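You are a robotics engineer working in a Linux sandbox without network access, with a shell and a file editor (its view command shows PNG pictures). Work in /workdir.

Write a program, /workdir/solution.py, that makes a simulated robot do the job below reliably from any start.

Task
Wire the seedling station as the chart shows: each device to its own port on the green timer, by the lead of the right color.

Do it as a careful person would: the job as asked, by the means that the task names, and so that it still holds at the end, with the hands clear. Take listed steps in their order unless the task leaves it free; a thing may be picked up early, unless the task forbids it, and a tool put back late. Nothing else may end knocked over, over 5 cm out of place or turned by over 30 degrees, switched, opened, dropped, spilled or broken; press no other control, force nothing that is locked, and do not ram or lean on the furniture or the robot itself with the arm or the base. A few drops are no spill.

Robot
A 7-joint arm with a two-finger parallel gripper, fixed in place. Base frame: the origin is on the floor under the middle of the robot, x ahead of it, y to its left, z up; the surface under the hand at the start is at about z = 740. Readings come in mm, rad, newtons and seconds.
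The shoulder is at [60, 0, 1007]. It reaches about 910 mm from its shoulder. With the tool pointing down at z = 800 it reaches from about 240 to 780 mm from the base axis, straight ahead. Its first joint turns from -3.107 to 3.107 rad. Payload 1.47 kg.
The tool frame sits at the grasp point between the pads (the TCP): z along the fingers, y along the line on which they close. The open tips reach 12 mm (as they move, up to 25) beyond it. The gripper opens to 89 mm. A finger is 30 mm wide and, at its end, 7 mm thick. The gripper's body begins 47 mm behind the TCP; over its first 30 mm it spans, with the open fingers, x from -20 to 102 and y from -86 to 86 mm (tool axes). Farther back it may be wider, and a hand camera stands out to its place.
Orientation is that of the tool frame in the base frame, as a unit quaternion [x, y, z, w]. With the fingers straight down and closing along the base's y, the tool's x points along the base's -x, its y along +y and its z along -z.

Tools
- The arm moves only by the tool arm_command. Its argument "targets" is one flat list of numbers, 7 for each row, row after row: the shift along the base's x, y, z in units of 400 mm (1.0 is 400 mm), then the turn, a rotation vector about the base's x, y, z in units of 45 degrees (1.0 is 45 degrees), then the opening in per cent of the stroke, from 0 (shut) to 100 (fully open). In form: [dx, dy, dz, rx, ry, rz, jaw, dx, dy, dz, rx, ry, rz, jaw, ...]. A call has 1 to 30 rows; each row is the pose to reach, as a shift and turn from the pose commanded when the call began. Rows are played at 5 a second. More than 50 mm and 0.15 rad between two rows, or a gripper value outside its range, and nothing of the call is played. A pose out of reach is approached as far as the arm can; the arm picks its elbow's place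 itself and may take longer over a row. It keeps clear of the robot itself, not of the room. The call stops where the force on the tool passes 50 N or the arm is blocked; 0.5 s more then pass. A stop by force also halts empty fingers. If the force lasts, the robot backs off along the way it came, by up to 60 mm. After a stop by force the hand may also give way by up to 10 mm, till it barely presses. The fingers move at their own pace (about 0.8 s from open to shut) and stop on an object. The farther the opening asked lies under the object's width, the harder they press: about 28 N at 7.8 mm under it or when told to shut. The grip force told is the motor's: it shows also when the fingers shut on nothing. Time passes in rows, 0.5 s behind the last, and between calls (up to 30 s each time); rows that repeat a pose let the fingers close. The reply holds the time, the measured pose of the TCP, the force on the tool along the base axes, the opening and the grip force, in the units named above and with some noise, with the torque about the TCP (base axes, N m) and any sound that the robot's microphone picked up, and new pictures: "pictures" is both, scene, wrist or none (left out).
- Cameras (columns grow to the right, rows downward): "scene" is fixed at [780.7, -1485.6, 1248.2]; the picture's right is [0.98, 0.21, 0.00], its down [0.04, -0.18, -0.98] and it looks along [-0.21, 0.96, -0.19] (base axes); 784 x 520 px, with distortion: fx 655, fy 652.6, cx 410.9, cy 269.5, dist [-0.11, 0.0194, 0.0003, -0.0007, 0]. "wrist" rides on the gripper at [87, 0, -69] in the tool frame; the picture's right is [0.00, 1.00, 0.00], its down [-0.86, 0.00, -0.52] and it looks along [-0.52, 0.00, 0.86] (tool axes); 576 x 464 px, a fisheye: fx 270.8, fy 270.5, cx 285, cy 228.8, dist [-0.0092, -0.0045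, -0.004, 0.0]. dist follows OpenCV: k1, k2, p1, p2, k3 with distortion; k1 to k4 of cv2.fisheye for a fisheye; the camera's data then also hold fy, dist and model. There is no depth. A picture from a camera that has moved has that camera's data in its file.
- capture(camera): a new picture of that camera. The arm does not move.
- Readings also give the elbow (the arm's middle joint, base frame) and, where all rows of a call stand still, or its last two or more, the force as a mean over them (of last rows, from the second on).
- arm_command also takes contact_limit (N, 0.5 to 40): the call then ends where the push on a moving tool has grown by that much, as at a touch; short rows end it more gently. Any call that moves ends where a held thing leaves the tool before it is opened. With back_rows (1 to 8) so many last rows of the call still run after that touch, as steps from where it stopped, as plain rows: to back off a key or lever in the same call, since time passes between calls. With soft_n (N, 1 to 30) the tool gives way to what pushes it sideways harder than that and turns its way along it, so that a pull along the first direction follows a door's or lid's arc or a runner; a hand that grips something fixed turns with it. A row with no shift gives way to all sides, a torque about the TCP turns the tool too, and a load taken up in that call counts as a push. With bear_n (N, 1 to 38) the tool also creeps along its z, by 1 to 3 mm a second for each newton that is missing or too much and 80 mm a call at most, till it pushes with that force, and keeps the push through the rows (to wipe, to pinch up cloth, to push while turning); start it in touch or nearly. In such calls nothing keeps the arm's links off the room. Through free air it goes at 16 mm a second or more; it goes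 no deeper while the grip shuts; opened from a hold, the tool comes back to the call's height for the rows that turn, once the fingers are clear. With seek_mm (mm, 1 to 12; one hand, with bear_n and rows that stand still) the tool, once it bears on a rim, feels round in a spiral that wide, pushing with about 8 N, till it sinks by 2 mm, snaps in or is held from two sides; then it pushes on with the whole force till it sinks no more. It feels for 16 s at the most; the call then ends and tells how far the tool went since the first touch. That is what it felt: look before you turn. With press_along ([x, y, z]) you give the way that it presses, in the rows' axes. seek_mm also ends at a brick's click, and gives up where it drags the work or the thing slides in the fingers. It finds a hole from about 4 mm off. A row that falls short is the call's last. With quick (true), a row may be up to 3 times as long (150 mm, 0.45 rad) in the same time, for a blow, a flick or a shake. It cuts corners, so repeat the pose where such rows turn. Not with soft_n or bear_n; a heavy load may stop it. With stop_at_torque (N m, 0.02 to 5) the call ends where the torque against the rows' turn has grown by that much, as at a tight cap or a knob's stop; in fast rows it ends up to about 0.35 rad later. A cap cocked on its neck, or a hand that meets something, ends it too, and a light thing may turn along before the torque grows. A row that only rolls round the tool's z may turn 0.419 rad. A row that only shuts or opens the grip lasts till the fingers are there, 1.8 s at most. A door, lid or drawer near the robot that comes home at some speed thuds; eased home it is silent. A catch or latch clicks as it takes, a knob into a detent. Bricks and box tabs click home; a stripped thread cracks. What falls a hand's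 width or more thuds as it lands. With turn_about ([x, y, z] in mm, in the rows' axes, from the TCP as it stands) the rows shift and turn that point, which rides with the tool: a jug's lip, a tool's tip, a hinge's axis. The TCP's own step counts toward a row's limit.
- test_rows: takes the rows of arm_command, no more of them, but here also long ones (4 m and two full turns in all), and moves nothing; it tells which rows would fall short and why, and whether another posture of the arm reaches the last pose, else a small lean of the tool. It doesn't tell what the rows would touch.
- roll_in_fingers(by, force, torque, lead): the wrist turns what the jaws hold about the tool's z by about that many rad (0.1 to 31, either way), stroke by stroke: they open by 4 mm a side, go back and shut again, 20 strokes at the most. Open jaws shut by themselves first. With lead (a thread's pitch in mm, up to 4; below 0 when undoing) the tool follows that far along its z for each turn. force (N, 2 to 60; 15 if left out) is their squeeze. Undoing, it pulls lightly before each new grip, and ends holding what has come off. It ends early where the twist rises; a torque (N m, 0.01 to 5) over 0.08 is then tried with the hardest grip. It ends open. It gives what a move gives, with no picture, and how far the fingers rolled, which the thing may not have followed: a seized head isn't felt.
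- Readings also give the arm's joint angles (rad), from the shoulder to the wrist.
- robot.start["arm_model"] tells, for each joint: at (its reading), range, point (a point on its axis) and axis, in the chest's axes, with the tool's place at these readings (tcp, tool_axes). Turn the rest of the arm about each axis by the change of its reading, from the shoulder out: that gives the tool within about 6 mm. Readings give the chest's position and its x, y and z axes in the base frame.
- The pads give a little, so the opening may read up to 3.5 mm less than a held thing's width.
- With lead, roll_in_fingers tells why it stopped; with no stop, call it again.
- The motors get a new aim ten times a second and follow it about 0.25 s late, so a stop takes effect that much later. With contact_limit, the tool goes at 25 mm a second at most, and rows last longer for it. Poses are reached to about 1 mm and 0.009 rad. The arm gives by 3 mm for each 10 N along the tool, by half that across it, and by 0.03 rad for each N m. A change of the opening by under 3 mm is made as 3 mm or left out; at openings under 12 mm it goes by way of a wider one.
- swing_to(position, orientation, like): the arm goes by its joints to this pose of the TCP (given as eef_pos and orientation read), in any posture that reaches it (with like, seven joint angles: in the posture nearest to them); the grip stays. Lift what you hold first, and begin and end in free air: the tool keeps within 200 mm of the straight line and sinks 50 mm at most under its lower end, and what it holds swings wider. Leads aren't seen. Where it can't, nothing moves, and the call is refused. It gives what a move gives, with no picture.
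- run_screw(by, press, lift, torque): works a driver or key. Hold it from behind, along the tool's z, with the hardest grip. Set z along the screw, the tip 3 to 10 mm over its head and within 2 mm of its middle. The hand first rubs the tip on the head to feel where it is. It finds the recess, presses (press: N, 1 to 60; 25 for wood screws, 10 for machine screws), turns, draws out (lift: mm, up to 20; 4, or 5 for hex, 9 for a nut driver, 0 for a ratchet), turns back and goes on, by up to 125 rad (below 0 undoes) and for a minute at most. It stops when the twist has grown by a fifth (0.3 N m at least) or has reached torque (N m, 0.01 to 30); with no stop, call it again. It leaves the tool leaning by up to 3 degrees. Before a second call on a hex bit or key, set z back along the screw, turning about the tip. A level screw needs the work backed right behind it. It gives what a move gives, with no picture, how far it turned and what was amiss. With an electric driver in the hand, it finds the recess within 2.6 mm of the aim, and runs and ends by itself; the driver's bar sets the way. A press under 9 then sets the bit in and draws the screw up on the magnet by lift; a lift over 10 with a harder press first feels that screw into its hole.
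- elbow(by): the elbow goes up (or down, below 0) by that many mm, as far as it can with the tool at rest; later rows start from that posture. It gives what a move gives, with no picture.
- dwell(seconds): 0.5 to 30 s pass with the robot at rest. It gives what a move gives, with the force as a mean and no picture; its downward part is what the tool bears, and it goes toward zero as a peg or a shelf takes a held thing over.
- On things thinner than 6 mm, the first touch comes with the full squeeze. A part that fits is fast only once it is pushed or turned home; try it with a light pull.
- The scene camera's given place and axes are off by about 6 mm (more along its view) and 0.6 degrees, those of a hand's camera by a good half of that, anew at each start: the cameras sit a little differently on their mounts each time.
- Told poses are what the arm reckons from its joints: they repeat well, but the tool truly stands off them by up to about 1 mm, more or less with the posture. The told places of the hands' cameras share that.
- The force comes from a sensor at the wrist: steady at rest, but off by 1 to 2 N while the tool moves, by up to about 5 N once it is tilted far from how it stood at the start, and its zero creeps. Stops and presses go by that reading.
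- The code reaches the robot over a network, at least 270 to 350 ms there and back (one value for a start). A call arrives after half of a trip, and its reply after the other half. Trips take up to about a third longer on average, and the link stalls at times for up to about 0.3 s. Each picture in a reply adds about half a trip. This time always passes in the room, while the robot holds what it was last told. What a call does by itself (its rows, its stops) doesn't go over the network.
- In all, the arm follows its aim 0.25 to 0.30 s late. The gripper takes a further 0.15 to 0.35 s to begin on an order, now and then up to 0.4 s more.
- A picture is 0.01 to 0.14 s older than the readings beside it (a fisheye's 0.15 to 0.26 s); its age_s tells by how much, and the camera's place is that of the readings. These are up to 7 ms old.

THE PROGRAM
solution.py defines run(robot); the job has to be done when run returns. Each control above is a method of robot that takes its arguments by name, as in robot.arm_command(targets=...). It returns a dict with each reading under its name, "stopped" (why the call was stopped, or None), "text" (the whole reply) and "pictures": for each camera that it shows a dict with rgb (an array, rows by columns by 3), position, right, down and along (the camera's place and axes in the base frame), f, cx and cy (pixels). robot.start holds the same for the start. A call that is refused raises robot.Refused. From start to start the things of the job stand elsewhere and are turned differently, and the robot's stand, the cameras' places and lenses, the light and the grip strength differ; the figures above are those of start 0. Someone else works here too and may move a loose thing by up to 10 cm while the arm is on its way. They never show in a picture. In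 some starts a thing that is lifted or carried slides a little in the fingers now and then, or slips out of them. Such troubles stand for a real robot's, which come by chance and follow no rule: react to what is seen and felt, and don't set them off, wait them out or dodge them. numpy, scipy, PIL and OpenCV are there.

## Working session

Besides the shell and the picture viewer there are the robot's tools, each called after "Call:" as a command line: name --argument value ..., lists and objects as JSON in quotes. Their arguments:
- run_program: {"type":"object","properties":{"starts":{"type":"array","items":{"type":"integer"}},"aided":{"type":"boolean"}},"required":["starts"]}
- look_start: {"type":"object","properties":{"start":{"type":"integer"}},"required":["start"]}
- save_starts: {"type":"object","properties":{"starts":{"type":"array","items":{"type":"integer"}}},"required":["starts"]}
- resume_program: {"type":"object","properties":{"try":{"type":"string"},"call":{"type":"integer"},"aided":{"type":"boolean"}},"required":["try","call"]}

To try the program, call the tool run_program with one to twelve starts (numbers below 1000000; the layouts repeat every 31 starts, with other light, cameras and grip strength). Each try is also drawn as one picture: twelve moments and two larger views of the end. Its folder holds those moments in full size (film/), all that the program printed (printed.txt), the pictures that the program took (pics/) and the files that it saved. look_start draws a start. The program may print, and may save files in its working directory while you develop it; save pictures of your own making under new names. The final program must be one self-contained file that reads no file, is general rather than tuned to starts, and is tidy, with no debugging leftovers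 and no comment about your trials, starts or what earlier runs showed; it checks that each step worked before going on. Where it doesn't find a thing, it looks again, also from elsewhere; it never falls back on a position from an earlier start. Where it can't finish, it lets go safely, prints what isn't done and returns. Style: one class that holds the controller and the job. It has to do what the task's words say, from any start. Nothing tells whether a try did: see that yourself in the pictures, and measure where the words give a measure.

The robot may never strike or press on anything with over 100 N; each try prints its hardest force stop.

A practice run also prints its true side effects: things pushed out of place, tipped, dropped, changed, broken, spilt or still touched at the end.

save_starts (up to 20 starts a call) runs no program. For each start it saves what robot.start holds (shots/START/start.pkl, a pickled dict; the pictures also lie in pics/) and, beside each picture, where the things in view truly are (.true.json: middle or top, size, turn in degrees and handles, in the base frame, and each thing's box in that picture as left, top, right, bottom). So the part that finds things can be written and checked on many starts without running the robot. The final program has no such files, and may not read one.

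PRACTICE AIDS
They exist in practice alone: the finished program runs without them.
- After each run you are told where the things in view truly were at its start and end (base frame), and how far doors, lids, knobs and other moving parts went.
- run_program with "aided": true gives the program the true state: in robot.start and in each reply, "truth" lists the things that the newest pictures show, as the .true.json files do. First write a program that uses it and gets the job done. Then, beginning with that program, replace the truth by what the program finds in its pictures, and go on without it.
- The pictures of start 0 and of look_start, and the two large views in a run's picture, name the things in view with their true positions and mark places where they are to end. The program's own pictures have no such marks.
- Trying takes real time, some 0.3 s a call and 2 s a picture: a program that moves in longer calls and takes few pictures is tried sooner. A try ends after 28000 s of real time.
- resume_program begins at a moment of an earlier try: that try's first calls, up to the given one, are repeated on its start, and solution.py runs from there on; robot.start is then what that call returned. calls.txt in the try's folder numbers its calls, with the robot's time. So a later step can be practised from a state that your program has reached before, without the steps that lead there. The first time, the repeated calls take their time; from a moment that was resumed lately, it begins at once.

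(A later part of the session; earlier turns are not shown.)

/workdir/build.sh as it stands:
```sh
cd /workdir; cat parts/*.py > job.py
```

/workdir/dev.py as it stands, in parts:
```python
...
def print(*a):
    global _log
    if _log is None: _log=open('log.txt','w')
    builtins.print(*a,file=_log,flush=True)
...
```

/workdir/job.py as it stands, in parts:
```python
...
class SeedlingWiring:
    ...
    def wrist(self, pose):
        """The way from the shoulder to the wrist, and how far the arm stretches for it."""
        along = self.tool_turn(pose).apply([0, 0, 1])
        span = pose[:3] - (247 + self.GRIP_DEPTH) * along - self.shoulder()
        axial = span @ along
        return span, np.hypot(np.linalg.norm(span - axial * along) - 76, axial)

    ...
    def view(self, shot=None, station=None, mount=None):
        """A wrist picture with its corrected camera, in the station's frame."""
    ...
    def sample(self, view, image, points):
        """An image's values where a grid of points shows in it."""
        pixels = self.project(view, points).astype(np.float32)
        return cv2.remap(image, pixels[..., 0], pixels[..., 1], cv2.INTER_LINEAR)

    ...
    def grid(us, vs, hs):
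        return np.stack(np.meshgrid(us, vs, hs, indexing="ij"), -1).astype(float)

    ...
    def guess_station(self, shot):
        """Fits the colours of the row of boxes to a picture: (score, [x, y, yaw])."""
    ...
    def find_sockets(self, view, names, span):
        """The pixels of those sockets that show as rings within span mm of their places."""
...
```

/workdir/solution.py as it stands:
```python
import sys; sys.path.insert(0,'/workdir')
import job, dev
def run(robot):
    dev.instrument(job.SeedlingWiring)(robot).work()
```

```bash
cd /workdir && sh build.sh && cp job.py solution.py && cp -r parts parts_v10 && diff solution_v9.py solution.py; awk 'length>120' solution.py; grep -n "^class \|^def \|open(\|truth\|workdir" solution.py
```

```text
1070,1071c1070,1074
<     def hoist(self, colour):
<         """Lifts a whole lead by the held plug, so that it comes free of all else, and lets it down in the open."""
---
>     def hoist(self, colour, other=None):
>         """Lifts a whole lead by the held plug, so that it comes free of all else, and lets it down in the open.
> 
>         If the lead's other plug is given, the hand rises over it, so as not to tow it along the station.
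>         """
1073,1074c1076,1078
<         v, yaw = 440 * np.sign(start[1]), 360.0 * round(start[3] / 360)
<         stops = [start, (*start[:2], top, yaw, 45, 0), (30, v, top, yaw, 45, 0), (30, v, top - 80, yaw, 45, 0),
---
>         over = other.place[:2] if other else start[:2]
>         v, yaw = 440 * np.sign(over[1]), 360.0 * round(start[3] / 360)
>         stops = [start, (*over, top, yaw, 45, 0), (30, v, top, yaw, 45, 0), (30, v, top - 80, yaw, 45, 0),
1235c1239
<             self.hoist(colour)
---
>             self.hoist(colour, self.plugs[0] if self.plugs else None)
23:class SeedlingWiring:
1329:def run(robot):
```

Call:
run_program --starts '[400,401,402,403,404,405,406,407,408,409,410,411]'

```text
start 400: the program ran to its end; ended at 846 s after 333 calls; force stops 0; side effects: none; picture: runs/030_start400/film.png
truly, at the start (base frame, mm): red lead middle [491.0, -243.0, 742.0]; red plug middle [644.0, -208.0, 748.0], turned -96.0 degrees; red plug middle [640.0, -256.0, 748.0], turned -96.0 degrees; yellow lead middle [415.0, 475.0, 743.0]; yellow plug middle [527.0, 453.0, 748.0], turned -113.0 degrees; yellow plug middle [508.0, 409.0, 748.0], turned -113.0 degrees; blue lead middle [564.0, -389.0, 743.0]; blue plug middle [651.0, -315.0, 748.0], turned -62.0 degrees; blue plug middle [674.0, -357.0, 748.0], turned -62.0 degrees; white lead middle [523.0, 472.0, 747.0]; white plug middle [664.0, 536.0, 748.0], turned -78.0 degrees; white plug middle [674.0, 489.0, 748.0], turned -78.0 degrees
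truly, at the end (base frame, mm): red lead middle [371.0, 160.0, 759.0]; red plug middle [474.0, 2.0, 780.0], turned -90.0 degrees; red plug middle [474.0, 317.0, 780.0], turned -90.0 degrees; yellow lead middle [381.0, 171.0, 759.0]; yellow plug middle [474.0, 106.0, 780.0], turned -90.0 degrees; yellow plug middle [474.0, 237.0, 780.0], turned -90.0 degrees; blue lead middle [378.0, -10.0, 759.0]; blue plug middle [472.0, -77.0, 780.0], turned -91.0 degrees; blue plug middle [473.0, 54.0, 780.0], turned -90.0 degrees; white lead middle [372.0, 0.0, 761.0]; white plug middle [474.0, -157.0, 780.0], turned -90.0 degrees; white plug middle [474.0, 158.0, 780.0], turned -90.0 degrees

start 401: the program ran to its end; ended at 846 s after 325 calls; force stops 0; side effects: none; picture: runs/030_start401/film.png
truly, at the start (base frame, mm): red lead middle [596.0, 196.0, 742.0]; red plug middle [658.0, 340.0, 748.0], turned -41.0 degrees; red plug middle [694.0, 308.0, 748.0], turned -41.0 degrees; yellow lead middle [114.0, 653.0, 743.0]; yellow plug middle [190.0, 739.0, 748.0], turned -54.0 degrees; yellow plug middle [218.0, 700.0, 748.0], turned -54.0 degrees; blue lead middle [688.0, 93.0, 743.0]; blue plug middle [738.0, 195.0, 748.0], turned -38.0 degrees; blue plug middle [776.0, 166.0, 748.0], turned -38.0 degrees; white lead middle [-82.0, 549.0, 741.0]; white plug middle [-19.0, 689.0, 748.0], turned -33.0 degrees; white plug middle [22.0, 662.0, 748.0], turned -33.0 degrees
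truly, at the end (base frame, mm): red lead middle [182.0, 335.0, 757.0]; red plug middle [368.0, 301.0, 780.0], turned -46.0 degrees; red plug middle [146.0, 523.0, 780.0], turned -44.0 degrees; yellow lead middle [182.0, 356.0, 758.0]; yellow plug middle [295.0, 375.0, 780.0], turned -45.0 degrees; yellow plug middle [203.0, 467.0, 780.0], turned -44.0 degrees; blue lead middle [310.0, 225.0, 759.0]; blue plug middle [424.0, 245.0, 779.0], turned -46.0 degrees; blue plug middle [332.0, 338.0, 780.0], turned -45.0 degrees; white lead middle [296.0, 227.0, 760.0]; white plug middle [481.0, 188.0, 779.0], turned -45.0 degrees; white plug middle [259.0, 411.0, 780.0], turned -45.0 degrees

start 402: the program ran to its end; ended at 1104 s after 437 calls; force stops 0; side effects: none; picture: runs/030_start402/film.png
truly, at the start (base frame, mm): red lead middle [696.0, 42.0, 742.0]; red plug middle [738.0, 191.0, 748.0], turned -25.0 degrees; red plug middle [782.0, 170.0, 748.0], turned -25.0 degrees; yellow lead middle [249.0, 647.0, 743.0]; yellow plug middle [321.0, 737.0, 748.0], turned -51.0 degrees; yellow plug middle [351.0, 699.0, 748.0], turned -51.0 degrees; blue lead middle [749.0, -56.0, 743.0]; blue plug middle [749.0, 59.0, 748.0], turned -12.0 degrees; blue plug middle [796.0, 48.0, 748.0], turned -12.0 degrees; white lead middle [55.0, 709.0, 742.0]; white plug middle [195.0, 772.0, 748.0], turned -75.0 degrees; white plug middle [208.0, 726.0, 748.0], turned -75.0 degrees
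truly, at the end (base frame, mm): red lead middle [348.0, 350.0, 761.0]; red plug middle [288.0, 523.0, 780.0], turned -44.0 degrees; red plug middle [510.0, 301.0, 780.0], turned -44.0 degrees; yellow lead middle [323.0, 355.0, 757.0]; yellow plug middle [436.0, 374.0, 780.0], turned -45.0 degrees; yellow plug middle [344.0, 467.0, 780.0], turned -44.0 degrees; blue lead middle [453.0, 225.0, 760.0]; blue plug middle [565.0, 244.0, 780.0], turned -45.0 degrees; blue plug middle [473.0, 337.0, 780.0], turned -44.0 degrees; white lead middle [423.0, 236.0, 759.0]; white plug middle [623.0, 188.0, 780.0], turned -44.0 degrees; white plug middle [400.0, 411.0, 780.0], turned -45.0 degrees

start 403: the program ran to its end; ended at 881 s after 323 calls; force stops 0; side effects: none; picture: runs/030_start403/film.png
truly, at the start (base frame, mm): red lead middle [569.0, 125.0, 742.0]; red plug middle [653.0, 254.0, 748.0], turned -42.0 degrees; red plug middle [688.0, 222.0, 748.0], turned -42.0 degrees; yellow lead middle [107.0, 658.0, 744.0]; yellow plug middle [202.0, 716.0, 748.0], turned -66.0 degrees; yellow plug middle [222.0, 673.0, 748.0], turned -73.0 degrees; blue lead middle [724.0, 12.0, 743.0]; blue plug middle [732.0, 127.0, 748.0], turned -16.0 degrees; blue plug middle [778.0, 113.0, 748.0], turned -16.0 degrees; white lead middle [18.0, 657.0, 743.0]; white plug middle [95.0, 792.0, 748.0], turned -39.0 degrees; white plug middle [129.0, 761.0, 748.0], turned -40.0 degrees
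truly, at the end (base frame, mm): red lead middle [249.0, 393.0, 763.0]; red plug middle [181.0, 558.0, 780.0], turned -43.0 degrees; red plug middle [404.0, 337.0, 780.0], turned -45.0 degrees; yellow lead middle [241.0, 389.0, 762.0]; yellow plug middle [238.0, 503.0, 780.0], turned -45.0 degrees; yellow plug middle [330.0, 410.0, 780.0], turned -46.0 degrees; blue lead middle [347.0, 260.0, 760.0]; blue plug middle [460.0, 281.0, 780.0], turned -45.0 degrees; blue plug middle [367.0, 373.0, 780.0], turned -45.0 degrees; white lead middle [343.0, 310.0, 779.0]; white plug middle [516.0, 224.0, 780.0], turned 135.0 degrees; white plug middle [294.0, 447.0, 780.0], turned 135.0 degrees

start 404: the program ran to its end; ended at 755 s after 305 calls; force stops 0; side effects: none; picture: runs/030_start404/film.png
truly, at the start (base frame, mm): red lead middle [673.0, 119.0, 742.0]; red plug middle [773.0, 241.0, 748.0], turned -60.0 degrees; red plug middle [797.0, 200.0, 748.0], turned -60.0 degrees; yellow lead middle [76.0, 541.0, 743.0]; yellow plug middle [177.0, 595.0, 748.0], turned -74.0 degrees; yellow plug middle [190.0, 549.0, 748.0], turned -74.0 degrees; blue lead middle [739.0, -38.0, 743.0]; blue plug middle [795.0, 62.0, 748.0], turned -41.0 degrees; blue plug middle [831.0, 30.0, 748.0], turned -41.0 degrees; white lead middle [146.0, 632.0, 742.0]; white plug middle [291.0, 683.0, 748.0], turned -80.0 degrees; white plug middle [300.0, 635.0, 748.0], turned -80.0 degrees
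truly, at the end (base frame, mm): red lead middle [290.0, 305.0, 758.0]; red plug middle [474.0, 266.0, 779.0], turned -46.0 degrees; red plug middle [252.0, 488.0, 779.0], turned -44.0 degrees; yellow lead middle [289.0, 319.0, 759.0]; yellow plug middle [401.0, 339.0, 780.0], turned -45.0 degrees; yellow plug middle [309.0, 432.0, 780.0], turned -45.0 degrees; blue lead middle [419.0, 189.0, 760.0]; blue plug middle [531.0, 210.0, 780.0], turned -45.0 degrees; blue plug middle [438.0, 303.0, 780.0], turned -45.0 degrees; white lead middle [400.0, 192.0, 760.0]; white plug middle [586.0, 153.0, 781.0], turned -45.0 degrees; white plug middle [365.0, 376.0, 780.0], turned -45.0 degrees

start 405: the program ran to its end; ended at 1141 s after 404 calls; force stops 0; side effects: none; picture: runs/030_start405/film.png
truly, at the start (base frame, mm): red lead middle [459.0, -385.0, 744.0]; red plug middle [579.0, -301.0, 748.0], turned -109.0 degrees; yellow lead middle [439.0, 241.0, 743.0]; yellow plug middle [545.0, 265.0, 748.0], turned -79.0 degrees; yellow plug middle [554.0, 218.0, 748.0], turned -79.0 degrees; blue lead middle [431.0, -487.0, 743.0]; blue plug middle [546.0, -485.0, 748.0], turned -101.0 degrees; blue plug middle [536.0, -532.0, 748.0], turned -101.0 degrees; white lead middle [478.0, 329.0, 742.0]; white plug middle [626.0, 317.0, 748.0], turned -94.0 degrees; white plug middle [623.0, 269.0, 748.0], turned -94.0 degrees
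truly, at the end (base frame, mm): red lead middle [359.0, -12.0, 763.0]; red plug middle [422.0, 167.0, 779.0], turned -90.0 degrees; red plug middle [424.0, -148.0, 780.0], turned -90.0 degrees; yellow lead middle [391.0, 10.0, 756.0]; yellow plug middle [424.0, 87.0, 780.0], turned -89.0 degrees; yellow plug middle [424.0, -44.0, 780.0], turned -90.0 degrees; blue lead middle [329.0, -160.0, 760.0]; blue plug middle [423.0, -227.0, 779.0], turned -91.0 degrees; blue plug middle [424.0, -96.0, 780.0], turned -90.0 degrees; white lead middle [335.0, -146.0, 767.0]; white plug middle [424.0, 8.0, 780.0], turned -90.0 degrees; white plug middle [424.0, -307.0, 780.0], turned -90.0 degrees

start 406: the program ran to its end; ended at 868 s after 330 calls; force stops 0; side effects: none; picture: runs/030_start406/film.png
truly, at the start (base frame, mm): red lead middle [628.0, 85.0, 743.0]; yellow lead middle [218.0, 594.0, 743.0]; yellow plug middle [304.0, 669.0, 748.0], turned -61.0 degrees; yellow plug middle [327.0, 627.0, 748.0], turned -61.0 degrees; blue lead middle [698.0, 20.0, 743.0]; blue plug middle [767.0, 112.0, 748.0], turned -49.0 degrees; blue plug middle [798.0, 75.0, 748.0], turned -49.0 degrees; white lead middle [83.0, 522.0, 742.0]; white plug middle [115.0, 672.0, 748.0], turned -21.0 degrees; white plug middle [160.0, 655.0, 748.0], turned -21.0 degrees; wiring chart middle [781.0, 430.0, 873.0], turned -43.0 degrees
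truly, at the end (base frame, mm): red lead middle [314.0, 308.0, 763.0]; red plug middle [252.0, 488.0, 780.0], turned -44.0 degrees; red plug middle [475.0, 266.0, 780.0], turned -45.0 degrees; yellow lead middle [288.0, 330.0, 760.0]; yellow plug middle [401.0, 339.0, 780.0], turned -46.0 degrees; yellow plug middle [309.0, 432.0, 780.0], turned -44.0 degrees; blue lead middle [418.0, 190.0, 758.0]; blue plug middle [530.0, 210.0, 779.0], turned -46.0 degrees; blue plug middle [438.0, 302.0, 780.0], turned -45.0 degrees; white lead middle [387.0, 200.0, 758.0]; white plug middle [587.0, 153.0, 779.0], turned -45.0 degrees; white plug middle [364.0, 376.0, 779.0], turned -45.0 degrees

start 407: the program ran to its end; ended at 1048 s after 393 calls; force stops 0; side effects: none; picture: runs/030_start407/film.png
truly, at the start (base frame, mm): red lead middle [584.0, 148.0, 743.0]; red plug middle [651.0, 288.0, 748.0], turned -34.0 degrees; red plug middle [690.0, 260.0, 748.0], turned -34.0 degrees; yellow lead middle [163.0, 655.0, 748.0]; yellow plug middle [214.0, 751.0, 748.0], turned -31.0 degrees; yellow plug middle [255.0, 726.0, 748.0], turned -31.0 degrees; blue lead middle [581.0, 40.0, 744.0]; blue plug middle [678.0, 98.0, 748.0], turned -68.0 degrees; blue plug middle [695.0, 57.0, 748.0], turned -71.0 degrees; white lead middle [-12.0, 542.0, 740.0]; white plug middle [78.0, 666.0, 748.0], turned -45.0 degrees; white plug middle [112.0, 632.0, 748.0], turned -45.0 degrees
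truly, at the end (base frame, mm): red lead middle [204.0, 357.0, 758.0]; red plug middle [404.0, 337.0, 780.0], turned 135.0 degrees; red plug middle [181.0, 559.0, 780.0], turned 135.0 degrees; yellow lead middle [241.0, 389.0, 763.0]; yellow plug middle [238.0, 503.0, 780.0], turned -45.0 degrees; yellow plug middle [330.0, 410.0, 780.0], turned 136.0 degrees; blue lead middle [347.0, 261.0, 759.0]; blue plug middle [459.0, 281.0, 780.0], turned -46.0 degrees; blue plug middle [367.0, 372.0, 780.0], turned -45.0 degrees; white lead middle [330.0, 262.0, 761.0]; white plug middle [517.0, 224.0, 780.0], turned -45.0 degrees; white plug middle [293.0, 446.0, 780.0], turned -45.0 degrees

start 408: the program ran to its end; ended at 1096 s after 418 calls; force stops 0; side effects: none; picture: runs/030_start408/film.png
truly, at the start (base frame, mm): red lead middle [689.0, 133.0, 743.0]; red plug middle [752.0, 273.0, 748.0], turned -33.0 degrees; red plug middle [792.0, 246.0, 748.0], turned -33.0 degrees; yellow lead middle [224.0, 590.0, 743.0]; yellow plug middle [309.0, 664.0, 748.0], turned -56.0 degrees; yellow plug middle [336.0, 624.0, 748.0], turned -56.0 degrees; blue lead middle [697.0, 18.0, 743.0]; blue plug middle [803.0, 61.0, 748.0], turned -80.0 degrees; blue plug middle [811.0, 14.0, 748.0], turned -80.0 degrees; white lead middle [143.0, 712.0, 742.0]; white plug middle [276.0, 788.0, 748.0], turned -69.0 degrees; white plug middle [293.0, 743.0, 748.0], turned -69.0 degrees
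truly, at the end (base frame, mm): red lead middle [330.0, 337.0, 755.0]; red plug middle [510.0, 301.0, 780.0], turned -45.0 degrees; red plug middle [287.0, 524.0, 780.0], turned 92.0 degrees; yellow lead middle [352.0, 351.0, 768.0]; yellow plug middle [344.0, 466.0, 780.0], turned -42.0 degrees; yellow plug middle [436.0, 374.0, 780.0], turned -46.0 degrees; blue lead middle [454.0, 224.0, 759.0]; blue plug middle [565.0, 245.0, 780.0], turned -46.0 degrees; blue plug middle [473.0, 338.0, 780.0], turned -45.0 degrees; white lead middle [427.0, 237.0, 760.0]; white plug middle [623.0, 189.0, 780.0], turned -45.0 degrees; white plug middle [400.0, 412.0, 780.0], turned -45.0 degrees

start 409: the program ran to its end; ended at 779 s after 321 calls; force stops 0; side effects: none; picture: runs/030_start409/film.png
truly, at the start (base frame, mm): red lead middle [570.0, 164.0, 742.0]; red plug middle [649.0, 300.0, 748.0], turned -51.0 degrees; red plug middle [679.0, 263.0, 748.0], turned -51.0 degrees; yellow lead middle [68.0, 628.0, 742.0]; yellow plug middle [179.0, 649.0, 748.0], turned -71.0 degrees; blue lead middle [643.0, -20.0, 743.0]; blue plug middle [656.0, 94.0, 748.0], turned -19.0 degrees; blue plug middle [701.0, 78.0, 748.0], turned -19.0 degrees; white lead middle [-103.0, 641.0, 742.0]; white plug middle [34.0, 711.0, 748.0], turned -72.0 degrees; white plug middle [49.0, 665.0, 748.0], turned -72.0 degrees
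truly, at the end (base frame, mm): red lead middle [185.0, 336.0, 756.0]; red plug middle [369.0, 301.0, 780.0], turned -45.0 degrees; red plug middle [146.0, 524.0, 780.0], turned -45.0 degrees; yellow lead middle [211.0, 350.0, 767.0]; yellow plug middle [203.0, 467.0, 780.0], turned -45.0 degrees; yellow plug middle [295.0, 375.0, 780.0], turned -45.0 degrees; blue lead middle [311.0, 224.0, 759.0]; blue plug middle [424.0, 245.0, 780.0], turned -46.0 degrees; blue plug middle [331.0, 337.0, 780.0], turned -45.0 degrees; white lead middle [287.0, 234.0, 760.0]; white plug middle [481.0, 189.0, 780.0], turned -45.0 degrees; white plug middle [258.0, 411.0, 780.0], turned -45.0 degrees

start 410: the program ran to its end; ended at 1226 s after 467 calls; force stops 0; side effects: none; picture: runs/030_start410/film.png
truly, at the start (base frame, mm): red lead middle [688.0, 21.0, 743.0]; red plug middle [702.0, 177.0, 748.0], turned -18.0 degrees; red plug middle [754.0, 159.0, 749.0], turned -16.0 degrees; yellow lead middle [222.0, 574.0, 743.0]; yellow plug middle [291.0, 658.0, 748.0], turned -41.0 degrees; yellow plug middle [327.0, 627.0, 748.0], turned -41.0 degrees; blue lead middle [700.0, 78.0, 744.0]; blue plug middle [802.0, 133.0, 748.0], turned -73.0 degrees; blue plug middle [813.0, 84.0, 748.0], turned -73.0 degrees; white lead middle [77.0, 647.0, 742.0]; white plug middle [169.0, 770.0, 748.0], turned -46.0 degrees; white plug middle [202.0, 735.0, 748.0], turned -46.0 degrees
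truly, at the end (base frame, mm): red lead middle [365.0, 335.0, 777.0]; red plug middle [252.0, 488.0, 780.0], turned -45.0 degrees; red plug middle [475.0, 266.0, 780.0], turned -45.0 degrees; yellow lead middle [314.0, 318.0, 763.0]; yellow plug middle [309.0, 432.0, 780.0], turned -44.0 degrees; yellow plug middle [401.0, 339.0, 780.0], turned -46.0 degrees; blue lead middle [456.0, 191.0, 761.0]; blue plug middle [531.0, 210.0, 780.0], turned -45.0 degrees; blue plug middle [438.0, 302.0, 781.0], turned 135.0 degrees; white lead middle [392.0, 205.0, 756.0]; white plug middle [587.0, 154.0, 780.0], turned -45.0 degrees; white plug middle [364.0, 376.0, 780.0], turned -46.0 degrees

start 411: the program ran to its end; ended at 862 s after 330 calls; force stops 0; side effects: none; picture: runs/030_start411/film.png
truly, at the start (base frame, mm): red lead middle [655.0, 152.0, 742.0]; red plug middle [747.0, 276.0, 748.0], turned -46.0 degrees; red plug middle [780.0, 242.0, 748.0], turned -46.0 degrees; yellow lead middle [188.0, 645.0, 745.0]; yellow plug middle [280.0, 710.0, 749.0], turned -69.0 degrees; yellow plug middle [298.0, 674.0, 748.0], turned -64.0 degrees; blue lead middle [688.0, 21.0, 743.0]; blue plug middle [719.0, 131.0, 748.0], turned -28.0 degrees; blue plug middle [762.0, 109.0, 748.0], turned -28.0 degrees; white lead middle [180.0, 639.0, 743.0]; white plug middle [210.0, 790.0, 748.0], turned -22.0 degrees; white plug middle [255.0, 774.0, 748.0], turned -21.0 degrees
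truly, at the end (base frame, mm): red lead middle [320.0, 381.0, 759.0]; red plug middle [474.0, 336.0, 779.0], turned -46.0 degrees; red plug middle [252.0, 558.0, 780.0], turned -42.0 degrees; yellow lead middle [297.0, 415.0, 761.0]; yellow plug middle [309.0, 502.0, 780.0], turned -42.0 degrees; yellow plug middle [401.0, 409.0, 780.0], turned -44.0 degrees; blue lead middle [418.0, 261.0, 757.0]; blue plug middle [530.0, 281.0, 779.0], turned -46.0 degrees; blue plug middle [438.0, 373.0, 779.0], turned -45.0 degrees; white lead middle [386.0, 319.0, 764.0]; white plug middle [364.0, 447.0, 780.0], turned -45.0 degrees; white plug middle [587.0, 224.0, 780.0], turned -45.0 degrees
```

```bash
cd /workdir; cat runs/030*/printed.txt; cat > last2.py <<'E'
import glob, sys, cv2, numpy as np
rows=[]
for d in sys.argv[1:]:
    fs=sorted(glob.glob(d+'/pics/*wrist*.png'),key=lambda f:int(f.split('/')[-1].split('_')[0]))[-2:]
    im=np.hstack([cv2.imread(f)[:200] for f in fs]); im=cv2.resize(im,None,fx=.66,fy=.66,interpolation=cv2.INTER_AREA)
    cv2.putText(im,d[-3:],(3,125),0,.6,(0,255,255),2); rows.append(im)
h,w=min(r.shape[0] for r in rows),min(r.shape[1] for r in rows); rows=[r[:h,:w] for r in rows]
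cv2.imwrite('v/a.jpg',np.vstack([np.hstack(rows[i:i+2]) for i in range(0,len(rows),2)]))
E
python last2.py runs/030*
```

```text
(no output)
```

View /workdir/v/a.jpg

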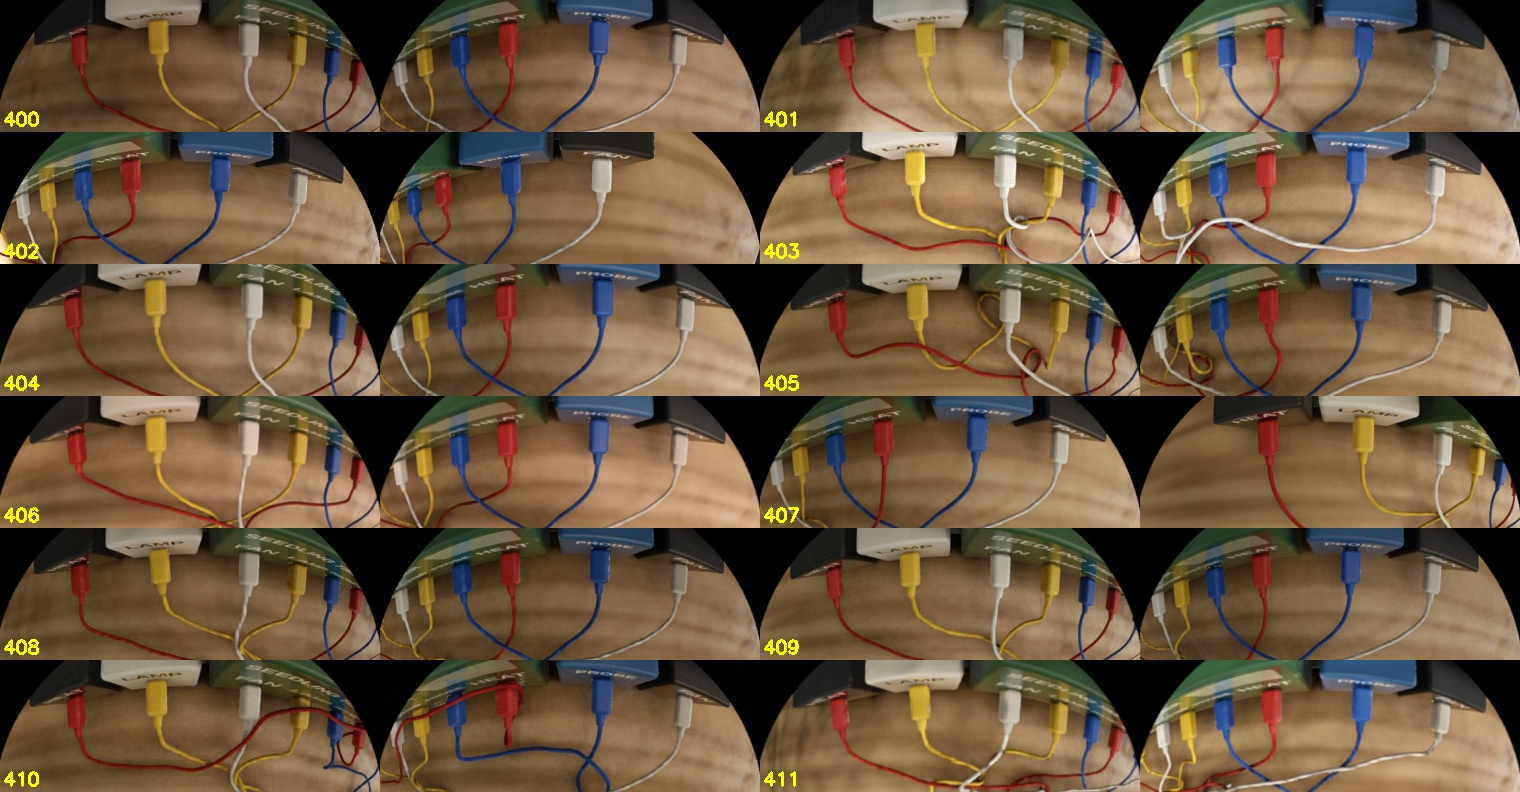

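Call:
run_program --starts '[412,413,414,415,416,417,418,419,420,421,422,423]'

```text
start 412: the program ran to its end; ended at 1055 s after 417 calls; force stops 0; side effects: none; picture: runs/031_start412/film.png
truly, at the start (base frame, mm): red lead middle [603.0, 78.0, 799.0]; red plug middle [680.0, 169.0, 750.0], turned -51.0 degrees; red plug middle [712.0, 133.0, 748.0], turned -51.0 degrees; yellow lead middle [174.0, 598.0, 743.0]; yellow plug middle [270.0, 661.0, 748.0], turned -69.0 degrees; yellow plug middle [287.0, 617.0, 748.0], turned -69.0 degrees; blue lead middle [640.0, 42.0, 743.0]; blue plug middle [741.0, 96.0, 748.0], turned -74.0 degrees; blue plug middle [754.0, 50.0, 748.0], turned -74.0 degrees; white lead middle [45.0, 586.0, 742.0]; white plug middle [126.0, 717.0, 748.0], turned -41.0 degrees
truly, at the end (base frame, mm): red lead middle [297.0, 273.0, 771.0]; red plug middle [217.0, 453.0, 780.0], turned 116.0 degrees; red plug middle [438.0, 230.0, 779.0], turned 52.0 degrees; yellow lead middle [252.0, 284.0, 759.0]; yellow plug middle [365.0, 304.0, 780.0], turned -46.0 degrees; yellow plug middle [273.0, 397.0, 780.0], turned -45.0 degrees; blue lead middle [383.0, 155.0, 758.0]; blue plug middle [495.0, 175.0, 779.0], turned -46.0 degrees; blue plug middle [403.0, 267.0, 780.0], turned -45.0 degrees; white lead middle [356.0, 156.0, 758.0]; white plug middle [552.0, 118.0, 780.0], turned -45.0 degrees; white plug middle [329.0, 341.0, 780.0], turned -45.0 degrees

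start 413: the program ran to its end; ended at 1208 s after 421 calls; force stops 0; side effects: none; picture: runs/031_start413/film.png
truly, at the start (base frame, mm): red lead middle [650.0, 177.0, 743.0]; red plug middle [691.0, 325.0, 748.0], turned -25.0 degrees; red plug middle [735.0, 304.0, 748.0], turned -25.0 degrees; yellow lead middle [183.0, 642.0, 745.0]; yellow plug middle [217.0, 738.0, 748.0], turned -12.0 degrees; yellow plug middle [264.0, 728.0, 748.0], turned -12.0 degrees; blue lead middle [695.0, 184.0, 744.0]; blue plug middle [800.0, 240.0, 748.0], turned -69.0 degrees; blue plug middle [804.0, 191.0, 748.0], turned -71.0 degrees; white lead middle [45.0, 641.0, 742.0]; white plug middle [97.0, 786.0, 748.0], turned -29.0 degrees; white plug middle [139.0, 763.0, 748.0], turned -29.0 degrees
truly, at the end (base frame, mm): red lead middle [221.0, 374.0, 758.0]; red plug middle [404.0, 336.0, 780.0], turned -46.0 degrees; red plug middle [181.0, 559.0, 780.0], turned -45.0 degrees; yellow lead middle [255.0, 449.0, 768.0]; yellow plug middle [238.0, 502.0, 780.0], turned -44.0 degrees; yellow plug middle [330.0, 410.0, 780.0], turned -45.0 degrees; blue lead middle [341.0, 269.0, 762.0]; blue plug middle [367.0, 373.0, 780.0], turned 141.0 degrees; blue plug middle [460.0, 281.0, 780.0], turned -45.0 degrees; white lead middle [321.0, 259.0, 757.0]; white plug middle [516.0, 223.0, 780.0], turned -46.0 degrees; white plug middle [293.0, 446.0, 780.0], turned -44.0 degrees

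start 414: the program ran to its end; ended at 845 s after 333 calls; force stops 0; side effects: none; picture: runs/031_start414/film.png
truly, at the start (base frame, mm): red lead middle [663.0, 36.0, 742.0]; red plug middle [789.0, 111.0, 748.0], turned -64.0 degrees; yellow lead middle [192.0, 477.0, 743.0]; yellow plug middle [227.0, 586.0, 748.0], turned -30.0 degrees; yellow plug middle [268.0, 562.0, 748.0], turned -30.0 degrees; blue lead middle [772.0, 0.0, 743.0]; blue plug middle [839.0, 93.0, 748.0], turned -48.0 degrees; blue plug middle [871.0, 57.0, 748.0], turned -48.0 degrees; white lead middle [134.0, 687.0, 742.0]; white plug middle [283.0, 727.0, 748.0], turned -84.0 degrees; white plug middle [288.0, 680.0, 748.0], turned -84.0 degrees
truly, at the end (base frame, mm): red lead middle [330.0, 264.0, 770.0]; red plug middle [287.0, 452.0, 780.0], turned -43.0 degrees; red plug middle [510.0, 231.0, 780.0], turned -45.0 degrees; yellow lead middle [350.0, 279.0, 765.0]; yellow plug middle [344.0, 396.0, 780.0], turned -43.0 degrees; yellow plug middle [436.0, 304.0, 779.0], turned -45.0 degrees; blue lead middle [453.0, 155.0, 763.0]; blue plug middle [566.0, 175.0, 780.0], turned -45.0 degrees; blue plug middle [473.0, 267.0, 780.0], turned -45.0 degrees; white lead middle [426.0, 162.0, 768.0]; white plug middle [623.0, 118.0, 780.0], turned -45.0 degrees; white plug middle [400.0, 341.0, 780.0], turned -45.0 degrees

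start 415: the program ran to its end; ended at 850 s after 316 calls; force stops 0; side effects: none; picture: runs/031_start415/film.png
truly, at the start (base frame, mm): red lead middle [650.0, 46.0, 742.0]; red plug middle [757.0, 161.0, 748.0], turned -16.0 degrees; yellow lead middle [205.0, 558.0, 742.0]; yellow plug middle [264.0, 651.0, 748.0], turned -37.0 degrees; yellow plug middle [302.0, 623.0, 748.0], turned -37.0 degrees; blue lead middle [670.0, -22.0, 743.0]; blue plug middle [735.0, 71.0, 748.0], turned -47.0 degrees; blue plug middle [768.0, 36.0, 748.0], turned -47.0 degrees; white lead middle [110.0, 573.0, 742.0]; white plug middle [146.0, 722.0, 748.0], turned -23.0 degrees; white plug middle [190.0, 703.0, 748.0], turned -23.0 degrees
truly, at the end (base frame, mm): red lead middle [325.0, 326.0, 763.0]; red plug middle [252.0, 488.0, 780.0], turned -44.0 degrees; red plug middle [475.0, 266.0, 780.0], turned -45.0 degrees; yellow lead middle [311.0, 316.0, 762.0]; yellow plug middle [309.0, 430.0, 780.0], turned -42.0 degrees; yellow plug middle [400.0, 339.0, 779.0], turned -46.0 degrees; blue lead middle [416.0, 190.0, 761.0]; blue plug middle [530.0, 210.0, 779.0], turned -46.0 degrees; blue plug middle [437.0, 302.0, 780.0], turned -45.0 degrees; white lead middle [387.0, 198.0, 759.0]; white plug middle [587.0, 153.0, 779.0], turned -45.0 degrees; white plug middle [364.0, 376.0, 780.0], turned -45.0 degrees

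start 416: the program ran to its end; ended at 29 s after 10 calls; force stops 0; side effects: none; picture: runs/031_start416/film.png
truly, at the start (base frame, mm): red lead middle [556.0, 61.0, 743.0]; red plug middle [629.0, 197.0, 748.0], turned -38.0 degrees; red plug middle [667.0, 167.0, 748.0], turned -38.0 degrees; yellow lead middle [58.0, 542.0, 743.0]; yellow plug middle [128.0, 632.0, 748.0], turned -50.0 degrees; yellow plug middle [159.0, 595.0, 748.0], turned -50.0 degrees; blue lead middle [657.0, -16.0, 743.0]; blue plug middle [704.0, 88.0, 748.0], turned -36.0 degrees; blue plug middle [743.0, 60.0, 748.0], turned -36.0 degrees; white lead middle [-62.0, 669.0, 742.0]
truly, at the end (base frame, mm): red lead middle [556.0, 61.0, 743.0]; red plug middle [629.0, 197.0, 748.0], turned -38.0 degrees; red plug middle [667.0, 167.0, 748.0], turned -38.0 degrees; yellow lead middle [58.0, 542.0, 743.0]; yellow plug middle [128.0, 632.0, 748.0], turned -50.0 degrees; yellow plug middle [159.0, 595.0, 748.0], turned -50.0 degrees; blue lead middle [657.0, -16.0, 743.0]; blue plug middle [704.0, 88.0, 748.0], turned -36.0 degrees; blue plug middle [743.0, 60.0, 748.0], turned -36.0 degrees; white lead middle [-62.0, 669.0, 742.0]; white plug middle [67.0, 751.0, 748.0], turned -67.0 degrees; white plug middle [86.0, 707.0, 748.0], turned -67.0 degrees
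The station was not found.
Not done: the yellow lead is not plugged into the timer LAMP socket.
Not done: the yellow lead is not plugged into the grow lamp socket.
Not done: the red lead is not plugged into the timer HEAT socket.
Not done: the red lead is not plugged into the heat mat socket.
Not done: the blue lead is not plugged into the timer PROBE socket.
Not done: the blue lead is not plugged into the soil probe socket.
Not done: the white lead is not plugged into the timer FAN socket.
Not done: the white lead is not plugged into the fan socket.

start 417: the program ran to its end; ended at 850 s after 325 calls; force stops 0; side effects: none; picture: runs/031_start417/film.png
truly, at the start (base frame, mm): red lead middle [654.0, 35.0, 742.0]; red plug middle [765.0, 148.0, 748.0], turned -71.0 degrees; red plug middle [781.0, 103.0, 748.0], turned -71.0 degrees; yellow lead middle [220.0, 536.0, 743.0]; yellow plug middle [282.0, 632.0, 748.0], turned -45.0 degrees; yellow plug middle [316.0, 598.0, 748.0], turned -45.0 degrees; blue lead middle [746.0, -99.0, 743.0]; blue plug middle [797.0, 3.0, 748.0], turned -39.0 degrees; blue plug middle [834.0, -27.0, 748.0], turned -39.0 degrees; white lead middle [102.0, 491.0, 742.0]; white plug middle [175.0, 627.0, 748.0], turned -37.0 degrees; white plug middle [213.0, 598.0, 748.0], turned -37.0 degrees
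truly, at the end (base frame, mm): red lead middle [324.0, 267.0, 757.0]; red plug middle [510.0, 231.0, 780.0], turned -45.0 degrees; red plug middle [287.0, 453.0, 780.0], turned -45.0 degrees; yellow lead middle [324.0, 288.0, 759.0]; yellow plug middle [436.0, 303.0, 780.0], turned -46.0 degrees; yellow plug middle [344.0, 396.0, 780.0], turned -44.0 degrees; blue lead middle [454.0, 154.0, 760.0]; blue plug middle [566.0, 175.0, 780.0], turned -46.0 degrees; blue plug middle [473.0, 267.0, 780.0], turned -45.0 degrees; white lead middle [439.0, 156.0, 760.0]; white plug middle [623.0, 118.0, 780.0], turned -45.0 degrees; white plug middle [400.0, 341.0, 780.0], turned -45.0 degrees

start 418: the program ran to its end; ended at 824 s after 320 calls; force stops 0; side effects: none; picture: runs/031_start418/film.png
truly, at the start (base frame, mm): red lead middle [621.0, -63.0, 742.0]; red plug middle [700.0, 69.0, 748.0], turned -40.0 degrees; red plug middle [737.0, 39.0, 748.0], turned -40.0 degrees; yellow lead middle [247.0, 575.0, 743.0]; yellow plug middle [330.0, 654.0, 748.0], turned -59.0 degrees; yellow plug middle [355.0, 613.0, 748.0], turned -59.0 degrees; blue lead middle [803.0, -60.0, 743.0]; blue plug middle [846.0, 46.0, 748.0], turned -34.0 degrees; blue plug middle [886.0, 19.0, 748.0], turned -34.0 degrees; white lead middle [59.0, 558.0, 742.0]; white plug middle [179.0, 654.0, 748.0], turned -60.0 degrees; white plug middle [203.0, 613.0, 748.0], turned -60.0 degrees
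truly, at the end (base frame, mm): red lead middle [324.0, 265.0, 757.0]; red plug middle [510.0, 230.0, 779.0], turned -46.0 degrees; red plug middle [288.0, 453.0, 780.0], turned -44.0 degrees; yellow lead middle [324.0, 284.0, 758.0]; yellow plug middle [437.0, 304.0, 780.0], turned -45.0 degrees; yellow plug middle [344.0, 396.0, 780.0], turned -45.0 degrees; blue lead middle [453.0, 155.0, 760.0]; blue plug middle [565.0, 174.0, 780.0], turned -46.0 degrees; blue plug middle [473.0, 267.0, 780.0], turned -45.0 degrees; white lead middle [437.0, 156.0, 761.0]; white plug middle [623.0, 118.0, 780.0], turned -45.0 degrees; white plug middle [399.0, 340.0, 780.0], turned -44.0 degrees

start 419: the program ran to its end; ended at 1359 s after 471 calls; force stops 0; side effects: none; picture: runs/031_start419/film.png
truly, at the start (base frame, mm): red lead middle [611.0, 234.0, 820.0]; red plug middle [687.0, 269.0, 748.0], turned -72.0 degrees; red plug middle [702.0, 224.0, 748.0], turned -72.0 degrees; yellow lead middle [164.0, 568.0, 743.0]; blue lead middle [726.0, 178.0, 743.0]; blue plug middle [834.0, 214.0, 748.0], turned -84.0 degrees; blue plug middle [839.0, 166.0, 748.0], turned -84.0 degrees; white lead middle [60.0, 697.0, 742.0]
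truly, at the end (base frame, mm): red lead middle [316.0, 364.0, 761.0]; red plug middle [217.0, 524.0, 780.0], turned -44.0 degrees; red plug middle [439.0, 301.0, 780.0], turned -46.0 degrees; yellow lead middle [280.0, 409.0, 767.0]; yellow plug middle [273.0, 467.0, 780.0], turned -45.0 degrees; yellow plug middle [366.0, 375.0, 780.0], turned -45.0 degrees; blue lead middle [382.0, 225.0, 759.0]; blue plug middle [495.0, 245.0, 780.0], turned -46.0 degrees; blue plug middle [403.0, 338.0, 780.0], turned -45.0 degrees; white lead middle [367.0, 227.0, 759.0]; white plug middle [552.0, 189.0, 780.0], turned -45.0 degrees; white plug middle [329.0, 411.0, 780.0], turned -44.0 degrees

start 420: the program ran to its end; ended at 1030 s after 360 calls; force stops 0; side effects: none; picture: runs/031_start420/film.png
truly, at the start (base frame, mm): red lead middle [423.0, -445.0, 742.0]; red plug middle [573.0, -403.0, 748.0], turned -93.0 degrees; yellow lead middle [475.0, 181.0, 744.0]; yellow plug middle [576.0, 223.0, 748.0], turned -71.0 degrees; yellow plug middle [592.0, 177.0, 748.0], turned -71.0 degrees; blue lead middle [323.0, -530.0, 743.0]; blue plug middle [431.0, -568.0, 748.0], turned -121.0 degrees; blue plug middle [406.0, -609.0, 748.0], turned -121.0 degrees; white lead middle [343.0, 277.0, 742.0]; white plug middle [472.0, 359.0, 748.0], turned -67.0 degrees; white plug middle [492.0, 315.0, 748.0], turned -67.0 degrees
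truly, at the end (base frame, mm): red lead middle [321.0, -43.0, 756.0]; red plug middle [423.0, -198.0, 779.0], turned -91.0 degrees; red plug middle [422.0, 117.0, 780.0], turned -89.0 degrees; yellow lead middle [338.0, -18.0, 762.0]; yellow plug middle [423.0, 36.0, 780.0], turned -89.0 degrees; yellow plug middle [424.0, -94.0, 780.0], turned 90.0 degrees; blue lead middle [330.0, -213.0, 759.0]; blue plug middle [423.0, -277.0, 780.0], turned -91.0 degrees; blue plug middle [422.0, -146.0, 779.0], turned -90.0 degrees; white lead middle [320.0, -198.0, 762.0]; white plug middle [424.0, -357.0, 780.0], turned -90.0 degrees; white plug middle [423.0, -42.0, 780.0], turned -90.0 degrees

start 421: the program ran to its end; ended at 1200 s after 431 calls; force stops 0; side effects: none; picture: runs/031_start421/film.png
truly, at the start (base frame, mm): red lead middle [592.0, 102.0, 743.0]; red plug middle [670.0, 238.0, 748.0], turned -49.0 degrees; red plug middle [702.0, 202.0, 748.0], turned -49.0 degrees; yellow lead middle [50.0, 565.0, 743.0]; yellow plug middle [150.0, 621.0, 748.0], turned -73.0 degrees; yellow plug middle [164.0, 575.0, 748.0], turned -73.0 degrees; blue lead middle [637.0, 41.0, 743.0]; blue plug middle [716.0, 125.0, 748.0], turned -56.0 degrees; blue plug middle [743.0, 85.0, 748.0], turned -56.0 degrees; white lead middle [-2.0, 739.0, 742.0]; white plug middle [142.0, 793.0, 748.0], turned -78.0 degrees; white plug middle [152.0, 746.0, 748.0], turned -78.0 degrees
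truly, at the end (base frame, mm): red lead middle [272.0, 351.0, 763.0]; red plug middle [440.0, 301.0, 780.0], turned 135.0 degrees; red plug middle [217.0, 524.0, 780.0], turned -44.0 degrees; yellow lead middle [254.0, 354.0, 757.0]; yellow plug middle [366.0, 375.0, 780.0], turned -45.0 degrees; yellow plug middle [273.0, 466.0, 780.0], turned -44.0 degrees; blue lead middle [383.0, 225.0, 760.0]; blue plug middle [495.0, 245.0, 780.0], turned -46.0 degrees; blue plug middle [403.0, 338.0, 780.0], turned -45.0 degrees; white lead middle [351.0, 240.0, 761.0]; white plug middle [552.0, 189.0, 780.0], turned -45.0 degrees; white plug middle [328.0, 411.0, 780.0], turned -45.0 degrees

start 422: the program ran to its end; ended at 1087 s after 431 calls; force stops 0; side effects: none; picture: runs/031_start422/film.png
truly, at the start (base frame, mm): red lead middle [769.0, 168.0, 744.0]; red plug middle [817.0, 313.0, 748.0], turned -58.0 degrees; red plug middle [842.0, 272.0, 748.0], turned -58.0 degrees; yellow lead middle [192.0, 554.0, 744.0]; yellow plug middle [296.0, 598.0, 748.0], turned -79.0 degrees; yellow plug middle [307.0, 556.0, 748.0], turned -83.0 degrees; blue lead middle [763.0, 40.0, 743.0]; blue plug middle [857.0, 105.0, 748.0], turned -68.0 degrees; blue plug middle [875.0, 61.0, 748.0], turned -68.0 degrees; white lead middle [177.0, 627.0, 742.0]; white plug middle [294.0, 727.0, 748.0], turned -58.0 degrees; white plug middle [318.0, 686.0, 748.0], turned -61.0 degrees
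truly, at the end (base frame, mm): red lead middle [422.0, 347.0, 766.0]; red plug middle [358.0, 523.0, 780.0], turned -44.0 degrees; red plug middle [580.0, 301.0, 780.0], turned -47.0 degrees; yellow lead middle [393.0, 363.0, 763.0]; yellow plug middle [507.0, 375.0, 780.0], turned -46.0 degrees; yellow plug middle [415.0, 467.0, 780.0], turned -44.0 degrees; blue lead middle [526.0, 224.0, 759.0]; blue plug middle [636.0, 245.0, 779.0], turned -47.0 degrees; blue plug middle [544.0, 338.0, 780.0], turned -45.0 degrees; white lead middle [494.0, 233.0, 759.0]; white plug middle [693.0, 188.0, 779.0], turned -46.0 degrees; white plug middle [470.0, 411.0, 780.0], turned -45.0 degrees

start 423: the program ran to its end; ended at 904 s after 341 calls; force stops 0; side effects: none; picture: runs/031_start423/film.png
truly, at the start (base frame, mm): red lead middle [436.0, -395.0, 742.0]; red plug middle [571.0, -319.0, 748.0], turned -76.0 degrees; red plug middle [582.0, -366.0, 748.0], turned -76.0 degrees; yellow lead middle [484.0, 298.0, 744.0]; yellow plug middle [599.0, 277.0, 748.0], turned -119.0 degrees; yellow plug middle [575.0, 235.0, 748.0], turned -120.0 degrees; blue lead middle [381.0, -486.0, 743.0]; blue plug middle [495.0, -491.0, 748.0], turned -105.0 degrees; blue plug middle [483.0, -538.0, 748.0], turned -105.0 degrees; white lead middle [331.0, 334.0, 742.0]; white plug middle [474.0, 389.0, 748.0], turned -78.0 degrees; white plug middle [484.0, 342.0, 748.0], turned -78.0 degrees
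truly, at the end (base frame, mm): red lead middle [326.0, 17.0, 762.0]; red plug middle [423.0, 166.0, 780.0], turned 92.0 degrees; red plug middle [422.0, -148.0, 779.0], turned -91.0 degrees; yellow lead middle [331.0, 23.0, 760.0]; yellow plug middle [424.0, -44.0, 780.0], turned -90.0 degrees; yellow plug middle [423.0, 87.0, 780.0], turned -89.0 degrees; blue lead middle [329.0, -160.0, 761.0]; blue plug middle [424.0, -227.0, 780.0], turned -90.0 degrees; blue plug middle [424.0, -96.0, 780.0], turned -90.0 degrees; white lead middle [319.0, -150.0, 761.0]; white plug middle [424.0, -307.0, 780.0], turned -90.0 degrees; white plug middle [423.0, 8.0, 780.0], turned -89.0 degrees
```

```bash
cd /workdir; ls runs/031_start416/pics; python - <<'E'
import glob, cv2, numpy as np
fs=sorted(glob.glob('runs/031_start416/pics/*wrist*.png'))
ims=[cv2.resize(cv2.imread(f),None,fx=.6,fy=.6,interpolation=cv2.INTER_AREA) for f in fs[:4]]
cv2.imwrite('v/a.jpg',np.hstack(ims))
E
ls shots | wc -l; sed -n '/def guess_station/,/across = np/p' job.py | head -3
```

```text
000_scene.json
000_scene.png
000_wrist.json
000_wrist.png
001_wrist.json
001_wrist.png
002_wrist.json
002_wrist.png
003_wrist.json
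003_wrist.png
005_wrist.json
005_wrist.png
006_wrist.json
006_wrist.png
007_wrist.json
007_wrist.png
011_wrist.json
011_wrist.png
012_wrist.json
012_wrist.png
014_wrist.json
014_wrist.png
31
    def guess_station(self, shot):
        """Fits the colours of the row of boxes to a picture: (score, [x, y, yaw])."""
        view = self.view(shot, station=np.zeros(3))
```

View /workdir/v/a.jpg

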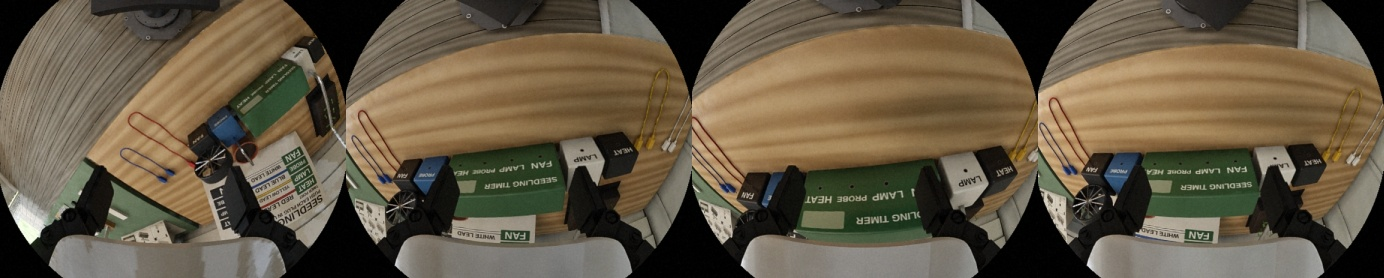

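```bash
cd /workdir && cat runs/031_start416/pics/002_wrist.json | tr -d ' \n' | cut -c1-500; echo; cat > t18.py <<'E'
import glob, json, sys, cv2, numpy as np, job
from types import SimpleNamespace
def load(f):
    d=json.load(open(f[:-4]+'.json')); d={k:(np.array(v) if isinstance(v,list) else v) for k,v in d.items()}
    d['rgb']=cv2.imread(f)[...,::-1].copy(); return d
def new():
    return job.SeedlingWiring(SimpleNamespace(start={'eef_pos':[300,0,1000],'orientation':[0,1,0,0],'joint angles':[0]*7}))
def pics(run): return sorted(glob.glob(run+'/pics/*wrist.png'),key=lambda f:int(f.split('/')[-1].split('_')[0]))
if __name__=='__main__':
    j=new(); tiles=[]
    for f in pics(sys.argv[1]):
        s=load(f); sc,g=j.guess_station(s)
        if sc>6 and s['position'][2]>950: j.station=g
        v=j.view(s); fo=j.find_sockets(v,j.SOCKETS,14)
        print(f[-13:],round(s['position'][2]),round(sc,1),g.round(1),list(fo))
        if len(tiles)<3 and s['position'][2]<950:
            t=np.arange(-20,20,.25)
            tiles.append(np.hstack([j.sample(v,v.rgb,j.grid([0],x-t,40-t)[0].transpose(1,0,2).copy()) for x in j.SOCKETS.values()]))
    cv2.imwrite('v/a.jpg',np.clip(np.vstack(tiles)[...,::-1]*1.6,0,255))
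E
python t18.py runs/031_start416
```

```text
{"position":[202.0,201.0,908.4],"right":[-0.5897,0.8077,-0.0],"down":[0.6063,0.4426,0.6607],"along":[0.5337,0.3896,-0.7506],"f":270.8,"cx":285.0,"cy":228.8,"fy":270.5,"dist":[-0.0092,-0.0045,-0.004,0.0],"model":"fisheye","age_s":0.193}

000_wrist.png 1177 8.8 [361.3 321.6  45.5] ['grow lamp', 'timer FAN', 'timer LAMP', 'timer HEAT', 'soil probe']
001_wrist.png 992 7.6 [362.9 312.   51.3] ['soil probe', 'fan']
002_wrist.png 908 6.4 [352.3 312.6  42.1] ['heat mat', 'timer LAMP']
003_wrist.png 992 7.4 [362.2 312.5  49.7] ['heat mat', 'soil probe', 'fan']
005_wrist.png 909 6.2 [349.8 309.   42.3] ['heat mat', 'timer LAMP', 'fan']
006_wrist.png 894 5.5 [341.3 302.8  54.7] []
007_wrist.png 898 5.9 [349.9 310.4  39.9] ['timer FAN', 'soil probe']
011_wrist.png 894 4.6 [339.5 288.4  32.6] ['grow lamp', 'timer PROBE', 'timer HEAT', 'soil probe', 'fan']
012_wrist.png 992 7.5 [364.3 323.7  46.9] ['grow lamp', 'timer FAN', 'timer LAMP', 'timer PROBE', 'timer HEAT', 'soil probe', 'fan']
014_wrist.png 909 6.3 [367.3 325.2  46.2] ['timer FAN', 'timer LAMP', 'timer PROBE', 'soil probe', 'fan'][ WARN:0@3.101] global loadsave.cpp:1063 imwrite_ Unsupported depth image for selected encoder is fallbacked to CV_8U.
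```

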